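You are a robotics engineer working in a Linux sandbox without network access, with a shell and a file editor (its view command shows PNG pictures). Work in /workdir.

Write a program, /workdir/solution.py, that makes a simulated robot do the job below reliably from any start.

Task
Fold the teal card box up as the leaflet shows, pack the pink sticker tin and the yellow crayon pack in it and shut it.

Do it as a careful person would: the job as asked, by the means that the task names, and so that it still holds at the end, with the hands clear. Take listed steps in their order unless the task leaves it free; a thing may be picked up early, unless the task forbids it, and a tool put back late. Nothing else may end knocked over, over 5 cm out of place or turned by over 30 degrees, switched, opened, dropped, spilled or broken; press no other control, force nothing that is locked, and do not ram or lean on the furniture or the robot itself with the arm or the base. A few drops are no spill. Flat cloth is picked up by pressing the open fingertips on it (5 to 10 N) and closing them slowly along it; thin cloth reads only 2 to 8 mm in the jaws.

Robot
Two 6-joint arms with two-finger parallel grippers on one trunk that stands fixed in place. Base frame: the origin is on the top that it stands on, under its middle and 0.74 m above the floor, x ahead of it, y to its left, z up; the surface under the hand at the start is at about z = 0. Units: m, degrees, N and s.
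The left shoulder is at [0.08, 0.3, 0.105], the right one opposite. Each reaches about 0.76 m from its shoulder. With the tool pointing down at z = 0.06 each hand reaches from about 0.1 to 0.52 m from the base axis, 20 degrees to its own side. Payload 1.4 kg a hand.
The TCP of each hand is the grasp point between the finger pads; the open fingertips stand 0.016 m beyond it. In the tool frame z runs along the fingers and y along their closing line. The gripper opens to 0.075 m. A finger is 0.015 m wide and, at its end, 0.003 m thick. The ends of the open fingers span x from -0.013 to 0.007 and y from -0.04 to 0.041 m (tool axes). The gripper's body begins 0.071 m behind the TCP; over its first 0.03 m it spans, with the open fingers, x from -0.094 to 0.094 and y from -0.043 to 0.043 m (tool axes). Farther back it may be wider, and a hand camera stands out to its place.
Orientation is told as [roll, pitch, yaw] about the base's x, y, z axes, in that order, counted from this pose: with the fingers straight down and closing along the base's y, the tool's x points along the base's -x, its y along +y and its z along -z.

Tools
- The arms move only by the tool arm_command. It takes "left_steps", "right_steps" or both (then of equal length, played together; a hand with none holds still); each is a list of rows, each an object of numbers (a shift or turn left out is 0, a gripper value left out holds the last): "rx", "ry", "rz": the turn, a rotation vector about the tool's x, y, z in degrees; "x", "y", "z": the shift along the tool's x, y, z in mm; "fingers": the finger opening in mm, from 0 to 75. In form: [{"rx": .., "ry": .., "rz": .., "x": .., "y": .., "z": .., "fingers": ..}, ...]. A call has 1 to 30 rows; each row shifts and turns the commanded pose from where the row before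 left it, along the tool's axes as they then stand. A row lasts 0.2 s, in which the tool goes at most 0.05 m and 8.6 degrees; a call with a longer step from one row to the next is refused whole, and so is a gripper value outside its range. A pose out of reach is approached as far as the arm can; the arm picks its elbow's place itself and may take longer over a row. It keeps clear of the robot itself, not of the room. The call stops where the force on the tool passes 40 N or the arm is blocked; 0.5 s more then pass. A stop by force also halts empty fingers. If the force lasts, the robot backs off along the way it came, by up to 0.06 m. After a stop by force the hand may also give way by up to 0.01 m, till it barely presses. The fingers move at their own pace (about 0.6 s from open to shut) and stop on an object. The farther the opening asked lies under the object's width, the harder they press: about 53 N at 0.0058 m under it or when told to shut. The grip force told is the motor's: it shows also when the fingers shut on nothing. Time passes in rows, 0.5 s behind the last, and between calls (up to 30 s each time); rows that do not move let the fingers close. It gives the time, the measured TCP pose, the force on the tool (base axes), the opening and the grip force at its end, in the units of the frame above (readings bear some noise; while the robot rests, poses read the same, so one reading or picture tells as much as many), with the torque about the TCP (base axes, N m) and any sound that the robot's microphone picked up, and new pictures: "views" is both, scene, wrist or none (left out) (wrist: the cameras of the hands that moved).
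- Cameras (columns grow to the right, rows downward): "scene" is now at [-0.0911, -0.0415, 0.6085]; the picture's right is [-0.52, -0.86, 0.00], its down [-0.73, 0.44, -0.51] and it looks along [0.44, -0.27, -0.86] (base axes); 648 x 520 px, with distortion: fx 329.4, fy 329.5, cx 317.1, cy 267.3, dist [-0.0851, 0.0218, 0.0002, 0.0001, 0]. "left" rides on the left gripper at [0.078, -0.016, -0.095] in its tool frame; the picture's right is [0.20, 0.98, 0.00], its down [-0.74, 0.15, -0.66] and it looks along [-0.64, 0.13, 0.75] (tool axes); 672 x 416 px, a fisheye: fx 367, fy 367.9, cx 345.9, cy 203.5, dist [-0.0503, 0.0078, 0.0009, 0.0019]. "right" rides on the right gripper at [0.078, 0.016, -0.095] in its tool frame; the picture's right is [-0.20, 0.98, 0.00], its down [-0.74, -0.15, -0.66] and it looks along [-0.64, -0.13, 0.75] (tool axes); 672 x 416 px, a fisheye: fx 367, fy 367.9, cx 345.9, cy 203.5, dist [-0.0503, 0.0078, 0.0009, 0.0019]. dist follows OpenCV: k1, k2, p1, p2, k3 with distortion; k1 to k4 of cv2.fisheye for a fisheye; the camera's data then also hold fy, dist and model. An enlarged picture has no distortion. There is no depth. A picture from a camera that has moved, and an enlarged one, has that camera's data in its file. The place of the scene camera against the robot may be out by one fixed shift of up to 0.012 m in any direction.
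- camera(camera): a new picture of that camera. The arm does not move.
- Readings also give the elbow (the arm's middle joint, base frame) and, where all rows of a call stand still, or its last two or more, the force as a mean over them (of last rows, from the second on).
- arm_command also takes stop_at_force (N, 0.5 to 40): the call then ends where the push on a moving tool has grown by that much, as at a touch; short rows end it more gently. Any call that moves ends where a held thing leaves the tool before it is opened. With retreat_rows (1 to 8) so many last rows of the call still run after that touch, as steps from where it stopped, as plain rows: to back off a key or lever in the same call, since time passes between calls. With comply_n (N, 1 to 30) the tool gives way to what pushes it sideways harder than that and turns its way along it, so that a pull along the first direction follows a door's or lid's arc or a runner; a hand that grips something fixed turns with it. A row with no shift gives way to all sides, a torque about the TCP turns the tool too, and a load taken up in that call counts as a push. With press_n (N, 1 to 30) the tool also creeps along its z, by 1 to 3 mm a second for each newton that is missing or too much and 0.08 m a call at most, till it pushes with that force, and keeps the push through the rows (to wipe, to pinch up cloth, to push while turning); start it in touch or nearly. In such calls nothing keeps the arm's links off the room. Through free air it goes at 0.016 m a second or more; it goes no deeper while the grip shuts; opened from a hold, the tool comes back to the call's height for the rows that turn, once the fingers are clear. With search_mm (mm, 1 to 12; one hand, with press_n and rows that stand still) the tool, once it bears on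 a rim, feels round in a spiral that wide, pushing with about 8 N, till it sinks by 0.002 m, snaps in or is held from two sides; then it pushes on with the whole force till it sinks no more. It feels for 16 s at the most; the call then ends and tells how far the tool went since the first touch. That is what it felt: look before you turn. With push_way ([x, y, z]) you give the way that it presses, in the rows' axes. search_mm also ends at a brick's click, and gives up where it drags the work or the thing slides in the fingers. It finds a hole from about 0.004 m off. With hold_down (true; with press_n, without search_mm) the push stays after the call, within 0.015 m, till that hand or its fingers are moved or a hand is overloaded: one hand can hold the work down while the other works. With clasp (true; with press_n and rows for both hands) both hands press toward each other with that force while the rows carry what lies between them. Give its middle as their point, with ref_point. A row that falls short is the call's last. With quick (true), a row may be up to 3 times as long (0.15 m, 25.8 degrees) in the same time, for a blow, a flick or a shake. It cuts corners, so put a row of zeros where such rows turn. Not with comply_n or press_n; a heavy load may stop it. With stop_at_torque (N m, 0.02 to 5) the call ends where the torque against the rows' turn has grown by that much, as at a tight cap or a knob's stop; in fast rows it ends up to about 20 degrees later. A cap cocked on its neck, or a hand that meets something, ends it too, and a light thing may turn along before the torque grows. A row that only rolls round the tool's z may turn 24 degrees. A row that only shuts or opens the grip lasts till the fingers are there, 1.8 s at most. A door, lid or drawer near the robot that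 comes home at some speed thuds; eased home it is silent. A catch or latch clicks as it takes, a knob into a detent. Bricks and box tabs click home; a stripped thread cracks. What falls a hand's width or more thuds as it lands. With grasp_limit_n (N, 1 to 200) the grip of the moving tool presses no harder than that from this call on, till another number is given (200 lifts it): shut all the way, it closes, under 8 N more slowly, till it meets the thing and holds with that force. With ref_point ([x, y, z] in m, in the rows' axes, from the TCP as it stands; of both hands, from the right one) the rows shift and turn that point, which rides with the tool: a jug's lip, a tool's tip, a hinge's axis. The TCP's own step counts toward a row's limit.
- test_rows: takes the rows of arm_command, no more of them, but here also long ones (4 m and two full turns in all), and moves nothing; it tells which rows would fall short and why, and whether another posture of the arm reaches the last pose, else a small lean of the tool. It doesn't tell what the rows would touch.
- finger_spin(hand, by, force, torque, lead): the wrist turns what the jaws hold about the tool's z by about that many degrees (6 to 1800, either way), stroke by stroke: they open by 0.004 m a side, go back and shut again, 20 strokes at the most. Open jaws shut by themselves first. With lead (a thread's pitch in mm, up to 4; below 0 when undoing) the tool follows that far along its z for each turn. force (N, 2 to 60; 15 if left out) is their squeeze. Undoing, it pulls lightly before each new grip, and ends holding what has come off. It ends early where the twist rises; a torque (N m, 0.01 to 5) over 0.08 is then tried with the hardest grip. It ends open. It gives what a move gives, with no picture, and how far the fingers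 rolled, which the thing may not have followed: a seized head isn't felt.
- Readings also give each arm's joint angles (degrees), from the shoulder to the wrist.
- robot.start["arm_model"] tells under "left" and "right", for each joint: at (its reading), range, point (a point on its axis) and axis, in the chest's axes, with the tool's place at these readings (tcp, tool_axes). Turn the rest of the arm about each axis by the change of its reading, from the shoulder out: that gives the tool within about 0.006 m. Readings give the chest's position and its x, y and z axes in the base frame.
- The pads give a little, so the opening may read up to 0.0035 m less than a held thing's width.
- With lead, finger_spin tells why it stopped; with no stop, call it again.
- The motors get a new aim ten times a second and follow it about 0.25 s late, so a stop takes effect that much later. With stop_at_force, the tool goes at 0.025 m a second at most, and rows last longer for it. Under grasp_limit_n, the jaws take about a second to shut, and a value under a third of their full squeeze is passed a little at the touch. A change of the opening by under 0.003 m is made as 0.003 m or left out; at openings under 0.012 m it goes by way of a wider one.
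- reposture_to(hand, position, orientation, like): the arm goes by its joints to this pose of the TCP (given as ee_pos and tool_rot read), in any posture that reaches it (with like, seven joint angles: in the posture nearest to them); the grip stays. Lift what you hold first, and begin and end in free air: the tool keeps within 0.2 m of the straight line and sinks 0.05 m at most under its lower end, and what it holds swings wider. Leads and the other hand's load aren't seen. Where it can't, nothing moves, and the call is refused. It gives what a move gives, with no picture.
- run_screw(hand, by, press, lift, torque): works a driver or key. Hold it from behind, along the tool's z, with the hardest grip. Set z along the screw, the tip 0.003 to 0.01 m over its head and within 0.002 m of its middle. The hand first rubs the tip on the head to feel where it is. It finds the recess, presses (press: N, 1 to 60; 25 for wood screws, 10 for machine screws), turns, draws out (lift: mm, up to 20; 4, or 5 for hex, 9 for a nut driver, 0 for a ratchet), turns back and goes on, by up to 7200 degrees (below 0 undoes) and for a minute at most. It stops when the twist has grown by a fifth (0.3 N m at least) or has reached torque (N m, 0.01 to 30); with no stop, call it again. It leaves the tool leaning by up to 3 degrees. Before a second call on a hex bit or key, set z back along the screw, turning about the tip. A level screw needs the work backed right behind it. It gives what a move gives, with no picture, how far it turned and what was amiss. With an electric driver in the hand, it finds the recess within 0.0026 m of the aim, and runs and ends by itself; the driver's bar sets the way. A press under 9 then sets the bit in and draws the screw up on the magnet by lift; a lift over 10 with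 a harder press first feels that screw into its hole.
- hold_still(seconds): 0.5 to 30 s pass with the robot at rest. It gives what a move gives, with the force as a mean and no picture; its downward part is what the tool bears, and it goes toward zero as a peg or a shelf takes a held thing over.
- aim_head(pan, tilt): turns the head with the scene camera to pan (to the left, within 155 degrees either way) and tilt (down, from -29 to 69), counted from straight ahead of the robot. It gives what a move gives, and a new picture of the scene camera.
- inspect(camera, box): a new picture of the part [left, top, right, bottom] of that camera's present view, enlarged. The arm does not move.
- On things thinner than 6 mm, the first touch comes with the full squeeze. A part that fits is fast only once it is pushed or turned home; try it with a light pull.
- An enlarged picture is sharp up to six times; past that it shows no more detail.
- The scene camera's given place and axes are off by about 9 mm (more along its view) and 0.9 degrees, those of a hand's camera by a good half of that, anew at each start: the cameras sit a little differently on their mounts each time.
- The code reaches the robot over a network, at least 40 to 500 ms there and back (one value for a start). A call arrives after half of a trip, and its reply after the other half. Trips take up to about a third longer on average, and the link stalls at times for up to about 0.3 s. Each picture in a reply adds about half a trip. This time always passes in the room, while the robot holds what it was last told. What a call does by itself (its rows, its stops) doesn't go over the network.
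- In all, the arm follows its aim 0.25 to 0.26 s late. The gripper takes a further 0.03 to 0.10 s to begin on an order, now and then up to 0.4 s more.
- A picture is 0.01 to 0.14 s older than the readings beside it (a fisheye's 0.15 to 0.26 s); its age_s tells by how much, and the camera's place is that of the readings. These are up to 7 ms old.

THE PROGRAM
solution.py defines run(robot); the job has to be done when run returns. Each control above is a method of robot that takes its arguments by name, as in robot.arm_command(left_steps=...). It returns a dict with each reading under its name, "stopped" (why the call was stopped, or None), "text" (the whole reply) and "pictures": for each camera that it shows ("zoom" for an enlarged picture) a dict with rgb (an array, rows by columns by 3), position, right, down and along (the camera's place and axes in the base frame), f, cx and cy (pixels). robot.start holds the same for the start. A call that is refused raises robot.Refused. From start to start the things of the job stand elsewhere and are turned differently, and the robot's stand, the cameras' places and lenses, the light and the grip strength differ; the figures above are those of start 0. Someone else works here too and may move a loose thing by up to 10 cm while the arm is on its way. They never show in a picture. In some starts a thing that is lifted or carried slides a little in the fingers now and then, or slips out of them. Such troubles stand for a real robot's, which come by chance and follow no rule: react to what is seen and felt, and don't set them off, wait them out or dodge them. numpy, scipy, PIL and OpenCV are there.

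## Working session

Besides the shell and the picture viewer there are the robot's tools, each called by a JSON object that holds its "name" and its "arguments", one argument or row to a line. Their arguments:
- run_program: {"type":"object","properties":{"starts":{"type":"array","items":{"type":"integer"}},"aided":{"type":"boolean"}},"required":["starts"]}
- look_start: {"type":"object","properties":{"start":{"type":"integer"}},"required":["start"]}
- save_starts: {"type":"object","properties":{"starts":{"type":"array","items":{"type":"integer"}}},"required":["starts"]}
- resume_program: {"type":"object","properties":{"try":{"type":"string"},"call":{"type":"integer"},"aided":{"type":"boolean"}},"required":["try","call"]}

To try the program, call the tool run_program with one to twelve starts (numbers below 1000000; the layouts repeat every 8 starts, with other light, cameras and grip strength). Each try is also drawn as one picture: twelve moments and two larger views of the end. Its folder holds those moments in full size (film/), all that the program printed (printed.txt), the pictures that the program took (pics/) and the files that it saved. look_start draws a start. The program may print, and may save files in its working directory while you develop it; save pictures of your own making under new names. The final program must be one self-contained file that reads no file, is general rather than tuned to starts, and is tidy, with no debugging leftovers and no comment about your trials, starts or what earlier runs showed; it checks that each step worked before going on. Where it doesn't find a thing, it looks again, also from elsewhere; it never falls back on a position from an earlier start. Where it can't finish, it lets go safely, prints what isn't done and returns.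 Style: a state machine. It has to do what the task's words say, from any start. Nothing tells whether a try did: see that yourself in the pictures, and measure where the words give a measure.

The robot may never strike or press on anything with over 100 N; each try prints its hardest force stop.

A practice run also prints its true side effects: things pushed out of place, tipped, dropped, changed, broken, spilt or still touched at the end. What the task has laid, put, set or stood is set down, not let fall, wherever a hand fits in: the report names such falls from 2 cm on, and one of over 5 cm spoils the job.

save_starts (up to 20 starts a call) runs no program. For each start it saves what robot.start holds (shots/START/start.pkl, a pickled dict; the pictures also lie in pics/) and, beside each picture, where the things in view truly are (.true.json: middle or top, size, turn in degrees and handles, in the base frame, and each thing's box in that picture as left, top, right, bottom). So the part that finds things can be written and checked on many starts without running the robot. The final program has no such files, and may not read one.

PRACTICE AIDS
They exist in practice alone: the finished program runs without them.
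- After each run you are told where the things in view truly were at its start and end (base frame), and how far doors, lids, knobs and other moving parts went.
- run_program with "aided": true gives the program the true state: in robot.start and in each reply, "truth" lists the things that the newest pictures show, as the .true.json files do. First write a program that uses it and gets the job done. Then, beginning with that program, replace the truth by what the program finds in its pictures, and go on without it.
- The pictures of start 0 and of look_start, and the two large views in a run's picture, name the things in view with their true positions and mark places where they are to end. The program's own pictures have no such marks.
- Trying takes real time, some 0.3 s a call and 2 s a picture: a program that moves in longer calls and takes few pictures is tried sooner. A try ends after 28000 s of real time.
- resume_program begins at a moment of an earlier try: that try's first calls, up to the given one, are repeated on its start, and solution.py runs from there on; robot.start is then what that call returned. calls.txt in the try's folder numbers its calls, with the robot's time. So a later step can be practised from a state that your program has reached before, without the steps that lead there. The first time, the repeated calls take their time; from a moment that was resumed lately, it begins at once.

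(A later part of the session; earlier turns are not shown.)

```bash
cd /workdir; wc -l src/*.py; cat src/f_job.py
```

```text
   389 src/a_geom.py
   160 src/b_rig.py
   570 src/c_sight.py
   228 src/d_plan.py
   645 src/e_strokes.py
   544 src/f_job.py
  2536 total


# ---------------------------------------------------------------- the job

SURE, LIKELY = 0.85, 0.7
MOST_TRIES, MOST_MOVES, MOST_HITCHES = 10, 6, 40
BOX_ROOM = 18.0
GRIP_PLACES = dict(zip(LID_PARTS, ((-5, -18, -30), (5, 18, 30), (-30, 0, 30))))
POSTS = np.array([[0, 0, 42], *([x, y, 48] for x, y, _ in FOOT.values())])


class Bench:
    """The two arms at work on the box, with what is known of it and of the things around it."""

    def __init__(self, rig):
        self.rig, self.eyes = rig, Eyes(rig)
        self.box, self.leaflet, self.table, self.items, self.packed = None, None, None, {}, {}
        self.working, self.hoped, self.wary, self.loose = None, None, [], CREASES
        self.moves, self.bound_for, self.tries = 0, [], collections.Counter()

    @property
    def around(self):
        blocks = [(self.leaflet @ SHEET @ shift(0, 40, 150), np.array([213.0, 43, 152])),
                  (self.leaflet @ shift(0, 50, 125), np.array([213.0, 50, 125])),
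                  (self.table @ shift(TABLE[0] + 100), np.array([100.0, 2000, 2000])),
                  (self.table @ shift(0, TABLE[1] + 100), np.array([2000.0, 100, 2000]))]
        return Room(blocks + [(place @ shift(z=ITEMS[name][2] / 2), ITEMS[name] / 2) for name, place in self.items.items()],
                    self.rig.offsets, barred=self.rig.barred)

    def room(self):
        return self.around.including(self.box.blocks())

    def survey(self):
        """Find the blank, the leaflet and the table, which stands in a corner of the room, before an arm moves."""
        views = [self.eyes.scene(pan) for pan in (None, 70, -40, 0)]
        for view in views:
            fit = find_blank(view)
            if fit.share > 0.75 and fit.count > 120:
                error = inverse(view.pose) @ fit.pose
                break
        else:
            raise Hitch("the blank is not in view")
        for view in views:
            view.pose = view.pose @ error
        self.box, self.leaflet = fit.box, next((place for view in views if (place := find_leaflet(view, fit.box)) is not None), None)
        if self.leaflet is None:
            raise Hitch("the leaflet is not in view")
        self.table = find_table(views, self.box, self.leaflet)
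        for name, view in itertools.product(ITEMS, views):
            if (seen := find_item(view, name, self.table)) and seen[1] < 2 * CLEARLY:
                self.items[name] = seen[0]

    def parking(self, arm, sights, coming=()):
        """A folded posture near the arm's present one that leaves the head its view of the sights, and the other arm its room."""
        options, eye, room = parkings(arm.hand), self.eyes.whole.pose[:3, 3], self.room()
        aside = np.linalg.norm(cross(balls(arm.hand, options, WIDE)[:, :, None] - eye, unit(sights - eye)), axis=-1)
        hidden = (aside < BALL_RADII[:, None] + 8).any(1).mean(1)
        covers = room.covers(arm.hand, options, WIDE)
        clear = [room.including(self.wary).clearance(arm.hand, options, WIDE), 4 * arms_apart(covers, arm.other().cover(room)),
                 *(arms_apart(covers, cover) for cover in coming)]
        return options[(150 * hidden + 0.1 * np.abs(options - arm.joints())[:, :3].max(1) + 0.3 * np.maximum(20 - PARKINGS[:, 0], 0)
                        - 2 * np.minimum(np.min(clear, 0), 35)).argmin()]

    def make_way(self, arm, poses):
        """Turn the other arm away if it is near where this one is going."""
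        other, room = arm.other(), self.room()
        covers = room.covers(arm.hand, joints_for(arm.hand, poses), WIDE)
        if arms_apart(covers, other.cover(room)).min() < 20:
            other.travel(self.parking(other, 1000 * UP[None], covers), room)

    def park(self, *arms, sights=None):
        """Take the arms out of the head's view of the box, above all of its raised parts."""
        if sights is None:
            wanted = np.isin(RIM_PANEL, [NAMES.index(name) for name in raised(self.box)])
            points = on_panels(panel_frames(self.box), RIM_PANEL, np.c_[RIM_POINT, 0 * RIM_PANEL])
            sights = np.vstack([points[::12], points[wanted][::4]])
        self.eyes.forget()
        for arm in arms or sorted(self.rig.arms.values(), key=lambda arm: arm is self.working):
            arm.travel(self.parking(arm, sights), self.room(), wary=self.wary)

    def lookouts(self, arm, spots, count, room_needed):
        """Joint angles, unlike each other, from which the hand's camera looks at one of these spots."""
        poses = np.array([shift(*spot) @ spin("z", turn) @ spin("x", lean) @ spin("y", tilt) @ shift(-100, 0, 125) @ DOWN
                          for spot in spots for turn in range(0, 360, 20) for lean in (-18, 0, 18) for tilt in (-10, 12, 30)])
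        joints, room = joints_for(arm.hand, poses), self.room().including([], arm.other().cover(self.around))
        joints = joints[(room.joint_room(arm.hand, joints) > 5) & (np.abs(joints[:, 0]) < 112)]
        clear = room.clearance(arm.hand, joints, WIDE) if len(joints) else np.zeros(0)
        joints, chosen = joints[clear > room_needed], []
        while len(chosen) < min(count, len(joints)):
            away = [np.linalg.norm((joints - taken) * [1, 1, 1, 1, 1, 0.4], axis=-1) for taken in chosen]
            chosen.append(joints[np.min(away, 0).argmax() if away else np.linalg.norm(joints - np.median(joints, 0), axis=-1).argmin()])
        return chosen

    def calibrate(self):
        """Show the flat blank to all three cameras, and so find their mounts' errors and those of the arms' readings."""
        self.park()
        self.eyes.scene(0)
        rough, view = self.box.place, self.eyes.close_up(self.corners())
        fit, shots = max((Fit(view, seed, 30, (1.0, 12)) for seed in places_near(view, self.box)), key=Fit.merit), []
        if fit.share < 0.75:
            raise Hitch("the blank is not where it was seen")
        self.box, head_pose, put_right = fit.box, fit.pose, HOME
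        for hand, arm in self.rig.arms.items():
            views = []
            for joints in self.lookouts(arm, carry(self.box.place, [(0, v, 0) for v in (-60, 50, 160)]), 5, 40):
                arm.travel(joints, self.room(), WIDE)
                views.append(self.eyes.wrist(arm))
                fit = max((Fit(views[-1], self.box.changed(shift(dx, dy) @ put_right @ self.box.place), camera=(2.5, 20), reaches=FAR)
                           for dx in (-25, 0, 25) for dy in (-25, 0, 25)), key=Fit.merit)
                if fit.share < 0.85: P("shot", hand, joints, fit.count, round(fit.share, 2))
                if fit.count > 60 and fit.share > 0.75:
                    shots.append((hand, arm.joints() - arm.offsets, self.box.place @ inverse(fit.box.place) @ fit.pose))
                    put_right = self.eyes.solve(shots)
            if sum(shot[0] == hand for shot in shots) < 3:
                raise Hitch(f"the {hand} hand's camera does not see the blank")
            self.eyes.set_mount(hand, views)
            self.park(arm)
        put_right = self.eyes.solve(shots)
        self.eyes.head_error = self.eyes.head_error @ inverse(view.pose) @ put_right @ head_pose
        self.box = self.box.changed(put_right @ self.box.place)
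        self.leaflet, self.table = (self.box.place @ inverse(rough) @ place for place in (self.leaflet, self.table))
        leaflet = find_leaflet(self.eyes.scene(), self.box)
        self.eyes.leaflet = self.leaflet = self.leaflet if leaflet is None else leaflet
        if Rim(self.eyes.close_up(self.corners()), self.box).share(within=4)[1] < LIKELY:
            raise Hitch("the blank has been moved meanwhile")

    def views_of(self, spot, count):
        """Pictures by the hands' cameras, the nearer hand's first, of a spot that the head can't see well."""
        for arm in sorted(self.rig.arms.values(), key=lambda arm: np.linalg.norm(spot - FOOT[arm.hand])):
            for joints in self.lookouts(arm, [spot], count, 20):
                arm.travel(joints, self.room(), WIDE)
                yield self.eyes.wrist(arm)
            self.park(arm)

    def locate(self, name):
        """Find where a thing lies now: with the head, then from close by wherever it was glimpsed or last seen, then all over."""
        def spots():
            yield from (place[:3, 3] for place in glimpses[:1] + known)
            yield from carry(self.table, [(u, v, 0) for u in (-190, 30) for v in range(-500, 501, 250)])

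        def shown_by(view):
            seen = find_item(view, name, self.table)
            P("   locate", name, seen and (unplanar(seen[0]), round(seen[1], 1)), TRUTH[name]["centre"], TRUTH[name]["yaw"])
            if seen:
                glimpses.insert(0, seen[0])
            return seen and seen[1] < CLEARLY

        glimpses, known = [], [self.items[name]] if name in self.items else []
        found = shown_by(self.eyes.scene())
        for spot in () if found else spots():
            if min(np.linalg.norm(spot - foot) for foot in FOOT.values()) < 750 and (found := any(map(shown_by, self.views_of(spot, 2)))):
                break
        self.park()
        if not found:
            raise Hitch(f"the {name} is not in view")
        self.items[name] = glimpses[0]
        return glimpses[0]

    def locate_items(self):
        for name in ITEMS:
            if name not in self.packed:
                self.locate(name)

    def corners(self, box=None):
        return np.vstack(list((box or self.box).corners().values()))

    def register(self, arm, needed=True):
        """Check the box by the hand's camera, which shows more than the head's."""
        seen = self.eyes.register(arm, self.box, self.loose, needed)
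        if any(abs(seen.folds[name] - self.box.folds[name]) > 12 for name in CREASES):
            self.box, self.hoped = seen, None
            raise Hitch("a panel stands otherwise than it seemed")

    def sighting(self, guesses, moved):
        """The best fit to the head's view that one of these guesses leads to."""
        self.box = guesses[0]
        with contextlib.suppress(NoWay):
            self.park()
        view = self.eyes.close_up(np.vstack([self.corners(guess) for guess in guesses]))
        place = max((Fit(view, guess, 15) for guess in guesses), key=Fit.merit).box.place
        LOOKS.append((self.rig.calls, guesses, moved, self.loose, place))
        return max((follow(view, guess.changed(place), moved, self.loose, 15) for guess in guesses[:1 + bool(moved)]), key=Fit.merit)

    def look(self):
        """Find the box's place and folds anew, whether the last stroke has worked or not; search if it is not as guessed."""
        def wider_views():
            yield self.eyes.scene()
            if fit.share < LIKELY:
                yield from self.views_of(guesses[0].place[:3, 3], 2)

        guesses = [self.box] if self.hoped is None else [self.hoped, self.box]
        moved = [name for name in CREASES if guesses[0].folds[name] != self.box.folds[name]]
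        shapes = [{name: guess.folds[name] for name in moved} for guess in guesses] + LID_SWING * (self.loose != CREASES)
        try:
            fit = self.sighting(guesses, moved)
            for view in wider_views() if fit.share < SURE else ():
                P("   unsure", fit.count, round(fit.share, 2))
                fit = max(fit, self.sighting([seek_box(view, guesses[0] if fit.share < LIKELY else fit.box, shapes)], moved), key=Fit.merit)
                if fit.share >= SURE:
                    break
        finally:
            self.box = guesses[-1]
        compare(fit.box, "look %d %.2f" % (fit.count, fit.share))
        if fit.share < LIKELY:
            raise Hitch("the box is not made out")
        self.box, self.hoped, self.wary = fit.box, None, []

    def perform(self, stroke, hoped):
        """Do a stroke where the box lies, then look at the result; hoped: the box as it should be then."""
        score, hand, way, holds = stroke.best(self.box.place, self.around, WORKABLE)
        settings = stroke.settings[way or 0]
        P("--", type(stroke).__name__, getattr(stroke, "name", ""), round(score, 1), hand, settings if "array" not in repr(settings) else "", *[carry(inverse(self.box.place) @ hold, [0, 0, TIP])[:2] for hold in holds or ()], "call", self.rig.calls)
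        if hand is None:
            raise Hitch("no hand can reach")
        arm = self.rig.arms[hand]
        self.make_way(arm, stroke.key_poses(self.box.place)[way])
        self.working, self.hoped = arm, hoped
        swing = LID_SWING if hoped.folds["lid"] != self.box.folds["lid"] else [{}]
        self.wary = [block for folds in swing for block in self.box.changed(hoped.place, folds).blocks()]
        stroke.do(self, arm, settings, holds)
        if holds:
            stroke.holds[-1].leave(arm.other())
        self.look()

    def let_go(self):
        """Set down what is carried, ease the hands off, open them and draw them back, the helping one last."""
        arms = sorted((arm for arm in self.rig.arms.values() if arm.engaged or arm.loaded), key=lambda arm: arm is not self.working)
        for arm in arms:
            for _ in range(4):
                if arm.loaded and arm.gap() > 30 and arm.pose()[2, 3] > 20:
                    with contextlib.suppress(Hitch):
                        arm.stay(20, press_n=3)
            with contextlib.suppress(Hitch):
                arm.move([arm.pose()])
            with contextlib.suppress(Hitch):
                arm.stay(3, None if arm.gap() < 1 else min(arm.gap() + 25, WIDE), grasp_limit_n=200)
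            arm.loaded = False
        for arm in arms:
            with contextlib.suppress(Hitch):
                arm.back_off(np.clip(125 - arm.pose()[2, 3], 45, 80))
        for arm in arms * 2:
            if arm.pose()[2, 3] < 110:
                with contextlib.suppress(Hitch):
                    arm.rise(125 - arm.pose()[2, 3])

    def room_for_box(self, places, box):
        """At each of these places, the card's least distances from each thing around it, the robot's posts and the table's edges."""
        def distances(points):
            posts = np.linalg.norm(points[:, None, :2] - POSTS[:, :2], axis=-1) - POSTS[:, 2] + 100 * (points[:, 2:] < 10)
            return np.r_[around.distances(points).min(0), posts.min(0), on_table(self.table, points).min() + 40]

        card = np.vstack([np.linspace(a, b, int(np.linalg.norm(b - a) / 30) + 2)[1:]
                          for corners in box.changed(HOME).corners().values() for a, b in zip(corners, np.roll(corners, 1, 0))])
        card, around = card[np.unique(np.round(card / 15), axis=0, return_index=True)[1]], self.around
        return np.array([distances(carry(place, card)) for place in places])

    def is_free(self, start, goal):
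        """Whether the box has its room on the way between two places, or at least what it has at the way's ends."""
< truncated lines 267-279 >
...olds, go better; or None."""
        def score(place, least):
            result = np.inf
            for stroke in strokes:
                result = min(result, stroke.best(place, self.around, least)[0])
                if result <= least:
                    break
            return result

        def cramp(places):
            room = np.min([self.room_for_box(places, box) for box in (self.box, self.box.changed(folds=folds))], (0, 2))
            return np.interp(room, [-50, 3, BOX_ROOM], [110, 7, 0])

        @functools.cache
        def leg_to(index):
            return self.mover(start, goals[index])

        start = self.box.place
        reach, move = score(start, WORKABLE), None
        best = max(reach - cramp([start])[0], WORKABLE - 10)
        if best >= GOOD_ENOUGH - 4 * self.moves and reach > WORKABLE:
            return None
        (x, y, yaw), turns = unplanar(start), np.arange(-90, 91, 10) if self.box.standing() else np.zeros(1)
        grid = np.array(list(itertools.product(range(150, 451, 20), range(-390, 391, 30), yaw + turns)))
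        grid = np.vstack([grid + CHANCE.uniform(-1, 1, 3) * [10, 15, 5 * turns.any()], *self.bound_for])
        goals = [planar(*spot) for spot in grid]
        cramps = cramp(goals)
        costs = cramps + [2 + effort(u - x, v - y, turn - yaw) + 0.02 * max(math.hypot(u - 260, v) - 120, 0) for u, v, turn in grid]
        order = [index for index in np.argsort(costs) if cramps[index] < 7]
        stopovers = CHANCE.permutation([index for index in order if cramps[index] < 2][:200])[:40]
        for index in order:
            cost, goal = costs[index], goals[index]
            if best + cost > 17:
                break
            value = min(score(goal, max(best + cost, -6)), 17.0)
            if value > max(best + cost, -6):
                detours = (leg_to(via) for via in stopovers if best < -4 and leg_to(via) and self.mover(goals[via], goal))
                if stroke := leg_to(index) or next(detours, None):
                    best, move, self.bound_for = value - cost, stroke, [] if leg_to(index) else [grid[index]]
        P("MOVE", move and unplanar(move.goal), round(best, 1))
        return move or (self.better_place(strokes[-1:], folds) if len(strokes) > 1 else None)

    def better_spot(self, name, aside, zone):
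        """A stroke that slides a thing to where a hand can take it, that far aside from the middle and out of the zone; or None."""
        def drawback(way):
            poses = np.array([shift(*way + height * UP) @ lying @ grip for height in (20, 70) for _, grip in grips_across()[:6]])
            clear = max(rooms[hand].clearance(hand, joints_for(hand, poses), WIDE, True).reshape(2, -1).min(0).max() for hand in HANDS)
            remote = min(abs(np.linalg.norm(lying[:3, 3] + way - foot) - 300) for foot in FOOT.values()) * (clear < 7)
            return (0.05 * max(aside - abs(lying[1, 3] + way[1]), 0) + min(2 * max(22 - clear, 0), 30) + 0.05 * remote + 0.005 * np.linalg.norm(way)
                    + 3 * max(32 - zone.distance(outline + way).min(), 0))

        lying, room = self.items[name], self.room()
        room = Room([block for block in room.blocks if np.abs(block[0] - lying)[:2, 3].max() > 1], self.rig.offsets)
        obstacles, rooms = room.including(self.box.blocks(flat_too=True)), {hand: room.including([], idle_cover(room, hand)) for hand in HANDS}
        outline = carry(lying, ITEMS[name] * [(u, v, 0) for u in np.linspace(-0.5, 0.5, 5) for v in (-0.5, 0, 0.5)])
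        need, now = np.minimum(obstacles.distances(outline).min(0) - 2, 12), drawback(np.zeros(3))
        ways = [np.array([dx, dy, 0.0]) for dx in range(-240, 301, 30) for dy in range(-300, 301, 30) if (dx or dy) and now > 2]
        ways = [way for way in ways if on_table(self.table, outline + way).min() > 25 and obstacles.distance(outline + way).min() > 30
                and (obstacles.distances(outline + np.linspace(0 * way, way, 16)[:, None]).min((0, 1)) >= need).all()]
        for cost, index in sorted((drawback(way), index) for index, way in enumerate(ways))[:60]:
            stroke = Slide(self.box, name, lying, ways[index])
            if cost < now - 1.5 and stroke.best(self.box.place, self.around, 0.0)[1]:
                P("SLIDE", name, unplanar(lying), ways[index], round(now, 1), round(cost, 1))
                return stroke
        return None

    def rearrange(self, name, aside=0, zone=Room([], None)):
        """Slide a thing to a better spot if it needs one, or lies in the zone; tells whether it did."""
        stroke = self.better_spot(name, aside, zone) if self.tries[Slide, name] < MOST_TRIES else None
        if stroke:
            stroke.vary(self.tries[Slide, name] // 2)
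            self.tries[Slide, name] += 1
            self.perform(stroke, self.box)
        return bool(stroke)

    def clear_way(self, stroke, folds):
        """Slide a thing out of the box's way to a place where the stroke can be done; tells whether it did."""
        items, self.items = self.items, {}
        move = self.better_place([stroke], folds)
        self.items = items
        if move is None:
            return False
        self.locate_items()
        zone = Room([block for place in glide(self.box.place, move.goal, 5) for block in self.box.changed(place).blocks(flat_too=True)], None)
        return any(self.rearrange(name, zone=zone) for name in sorted(items, key=lambda name: zone.distance(items[name][:3, 3])))

    def work(self, stroke, folds, then=()):
        """Do the stroke, which is to leave these folds; but move the box instead if it, or those after it, need that."""
        key = type(stroke), stroke.name
        stroke.vary(self.tries[key])
        move = self.better_place([*then, stroke], folds) if self.moves < MOST_MOVES else None
        if not move and not stroke.best(self.box.place, self.around, -2.0)[1] and self.clear_way(stroke, folds):
            return
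        self.moves = self.moves + 1 if move else 0
        if move:
            move.vary(self.moves - 1)
            self.perform(move, self.box.changed(move.goal))
        elif self.tries[key] < MOST_TRIES:
            self.tries[key] += 1
            self.perform(stroke, self.box.changed(folds=folds))
            self.rig.barred.clear()
        else:
            raise Stuck(f"the {stroke.name} has withstood {MOST_TRIES} tries")


def effort(dx, dy, turn):
    return math.hypot(dx, dy) * 0.02 + abs(turn) * 0.04


class Job(Bench):
    """The state machine: each state does one stroke, looks at the result, and names the next state."""

    def __init__(self, rig):
        super().__init__(rig)
        self.steps = [self.get_ready, self.make_room, self.fold_sides, self.turn_ears, self.raise_front_wall, self.roll_inner_wall,
                      self.crease_lid_parts, self.raise_back_wall, self.pack, self.shut]

    def run(self, state):
        step, hitches = state, 0
        while state:
            step = state if state in self.steps else step
            try:
                state = state(step) if state == self.recover else state()
            except Exception as trouble:
                print(f"{state.__name__}: {trouble}")
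                P("HITCH", state.__name__, trouble if isinstance(trouble, (Hitch, Stuck)) else traceback.format_exc())
                state, hitches = self.recover, hitches + 1
                if isinstance(trouble, Stuck) or hitches > MOST_HITCHES:
                    return self.give_up(step)
        print("The box is folded, packed and shut.")

    def recover(self, step):
        self.let_go()
        if step != self.get_ready:
            self.look()
        return step

    def give_up(self, step):
        self.let_go()
        print("Not done:", ", ".join(state.__name__.replace("_", " ") for state in self.steps[self.steps.index(step):]))

    def get_ready(self):
        self.survey()
        self.calibrate()
        return self.make_room

    def make_room(self):
        self.locate_items()
        return self.make_room if any(self.rearrange(name, 360) for name in reversed(ITEMS)) else self.fold_sides

    def first_short(self, names, angle, stroke, slack):
        """The first of these creases that is short of the angle; one that the stroke has worked twice has some slack."""
        return next((name for name in names if self.box.folds[name] < angle - slack * (self.tries[stroke, name] > 1)), None)

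    def leaning(self, names, angle, stroke):
        """The first of these walls that leans too far out for the stroke; it is stood up about once for each try of that."""
        return next((name for name in names if self.box.folds[name] < angle and self.tries[Straighten, name] < 2 + self.tries[stroke]), None)

    def edge_is_up(self, name):
        """Whether a pad can hook under the panel's edge; a low edge will do when lifting it again has not helped."""
        return self.box.edge_height(name) > (8 if self.tries[LiftEdge, name] > 2 + self.tries[FoldOver, name] else 12.5)

    def lay_over(self, name, places, shape, force, spots, folds, touched=()):
        """Lift a flat panel's edge, or fold over a panel whose edge is up."""
        if self.edge_is_up(name):
            self.work(FoldOver(self.box, name, places, shape, force, spots, touched), folds)
        else:
            lifted = {name: max(self.box.folds[name] + 5, 15)}
            self.work(LiftEdge(self.box, name, places), lifted,
                      [FoldOver(self.box.changed(folds=lifted), name, places, shape, force, spots, touched)])

    def fold_sides(self):
        name = self.first_short(SIDES, 81, FoldOver, 3)
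        if name is None:
            return self.turn_ears
        way = 1 if name == SIDES[0] else -1
        spots = [(-way * u, v, cost) for u in (0, 50) for v, cost in ((-170, 10), (-110, 6), (-60, 0), (60, 0), (110, 6), (170, 10))]
        ears = family(name)[1:]
        self.lay_over(name, (-30, -15, 0, 15, 30), {name: [156]}, 28, spots, {name: 86} | dict.fromkeys(ears, -35), ears)
        return self.fold_sides

    def turn_ears(self):
        name = self.first_short(EARS[:2], 83, TurnEar, 8) or self.first_short(EARS[2:], 76, TurnEar, 4)
        if name is None:
            return self.raise_front_wall
        lifted = self.edge_is_up("inner wall")
        if name in EARS[2:] and not lifted:
            self.work(LiftEdge(self.box, "inner wall", (-40, -20, 0, 20, 40)), {"inner wall": 15})
            return self.turn_ears
        spots = [(u, v, cost) for u in (-50, 0, 50)
                 for v, cost in ((-170, 3), (-110, 1), (-40, 0), (40, 0), (110, 1), (170, 3), (240, 4))[int(lifted):]]
        pinch, rest = (20, 84) if name in EARS[2:] else (4, 89)
        self.work(TurnEar(self.box, name, pinch, spots), {name: rest})
        return self.turn_ears

    def raise_front_wall(self):
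        if self.box.folds["front wall"] > 30:
            return self.roll_inner_wall
        spots = [(u, v, cost) for u in (-45, -20, 0, 20, 45) for v, cost in ((20, 0), (40, 0), (55, 1))]
        self.lay_over("inner wall", (-20, 0, 20), dict(zip(FRONT, ([35, 88], [10, 9], [22, 21]))), 0, spots, dict(zip(FRONT, (43, 1, 12))))
        return self.raise_front_wall

    def roll_inner_wall(self):
        if self.box.folds["front wall"] > 84 and sum(self.box.folds[name] for name in FRONT) > 255:
            locked = FRONT + SIDES + EARS[2:]
            self.box, self.loose = self.box.changed(folds=dict.fromkeys(locked, 90)), [name for name in CREASES if name not in locked]
            return self.crease_lid_parts
        if name := self.leaning(SIDES, 86, (RollInnerWall, "inner wall")):
            self.work(Straighten(self.box, name, (-30, 0, 30), 94), {name: 89})
        else:
            self.work(RollInnerWall(self.box), dict.fromkeys(FRONT + SIDES + EARS[2:], 90))
        return self.roll_inner_wall

    def crease_lid_parts(self):
        name = self.first_short(LID_PARTS[:2], 84, FoldOver, 3) or self.first_short(LID_PARTS[2:], 45, FoldOver, 5)
        if name is None:
            return self.raise_back_wall
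        way = {"right lid wing": 1, "left lid wing": -1, "lid flap": 0}[name]
        if way:
            spots = [(-way * u, v, cost) for u in (0, 35, 60) for v, cost in ((180, 1), (220, 0), (260, 0))]
        else:
            spots = [(u, v, abs(u) * 0.02 + cost) for u in (-45, 0, 45) for v, cost in ((175, 1), (190, 0), (205, 1))]
        far, force = (168, 10) if way else (114, 0)
        self.lay_over(name, GRIP_PLACES[name], {name: [far]}, force, spots, {name: sprung(far)})
        return self.crease_lid_parts

    def raise_back_wall(self):
        if self.box.folds["back wall"] > 30:
            return self.pack
        if sum(self.box.folds[name] for name in HINGES) < 30:
            self.work(LiftLid(self.box), {"back wall": 19, "lid": 22})
        else:
            self.work(PushLid(self.box), {"back wall": 35, "lid": 19})
        return self.raise_back_wall

    def pack(self):
        name = next((name for name in ITEMS if name not in self.packed), None)
        if name is None:
            return self.shut
        inside = inverse(self.box.place) @ self.locate(name)
        corners = carry(inside, ITEMS[name] * [(u, v, 0) for u in (-0.5, 0.5) for v in (-0.5, 0.5)])
        if (np.abs(corners[:, :2]) < [92, 82]).all():
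            self.packed[name] = inside
            del self.items[name]
        elif not self.rearrange(name):
            self.work(Pack(self.box, name, self.items[name], self.free_places(name)), {})
        return self.pack

    def free_places(self, name):
        """Places on the box's floor for a thing, with their costs: beside the other one, failing that on top of it."""
        places = [(0, shift(x, 3, CARD) @ spin("z", 90)) for x in (-37, 37)] + [(3, shift(0, y, CARD)) for y in (-31, 37)]
        for other, place in self.packed.items():
            taken = Room([(place, ITEMS[other] * [0.5, 0.5, 1])], None)
            rim = (ITEMS[name] + [6, 18, 0]) * [(u, v, 0) for u in np.linspace(-0.5, 0.5, 9) for v in np.linspace(-0.5, 0.5, 5)]
            places = ([(cost, goal) for cost, goal in places if taken.distance(carry(goal, rim)).min() > 0]
                      or [(0, shift(z=CARD + ITEMS[other][2]) @ place)])
        return places

    def shut(self):
        wall, lid = (self.box.folds[name] for name in HINGES)
        if wall > 84 and wall + lid > 177:
            return None
        if wall > 80 and lid > 71:
            self.work(PressLid(self.box, min(3 * self.tries[PressLid, "lid"], 9)), {"back wall": 89, "lid": 91, "lid flap": 88})
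        elif name := self.leaning(LID_PARTS[:2], 84, (TuckFlap, "lid")):
            self.work(Straighten(self.box, name, GRIP_PLACES[name], 104), {name: 89})
        else:
            self.work(TuckFlap(self.box, min(3 * self.tries[TuckFlap, "lid"], 6)), {"back wall": 88, "lid": 90, "lid flap": 88})
        return self.shut


def run(robot):
    job = Job(Rig(robot))
    job.run(job.get_ready)
```

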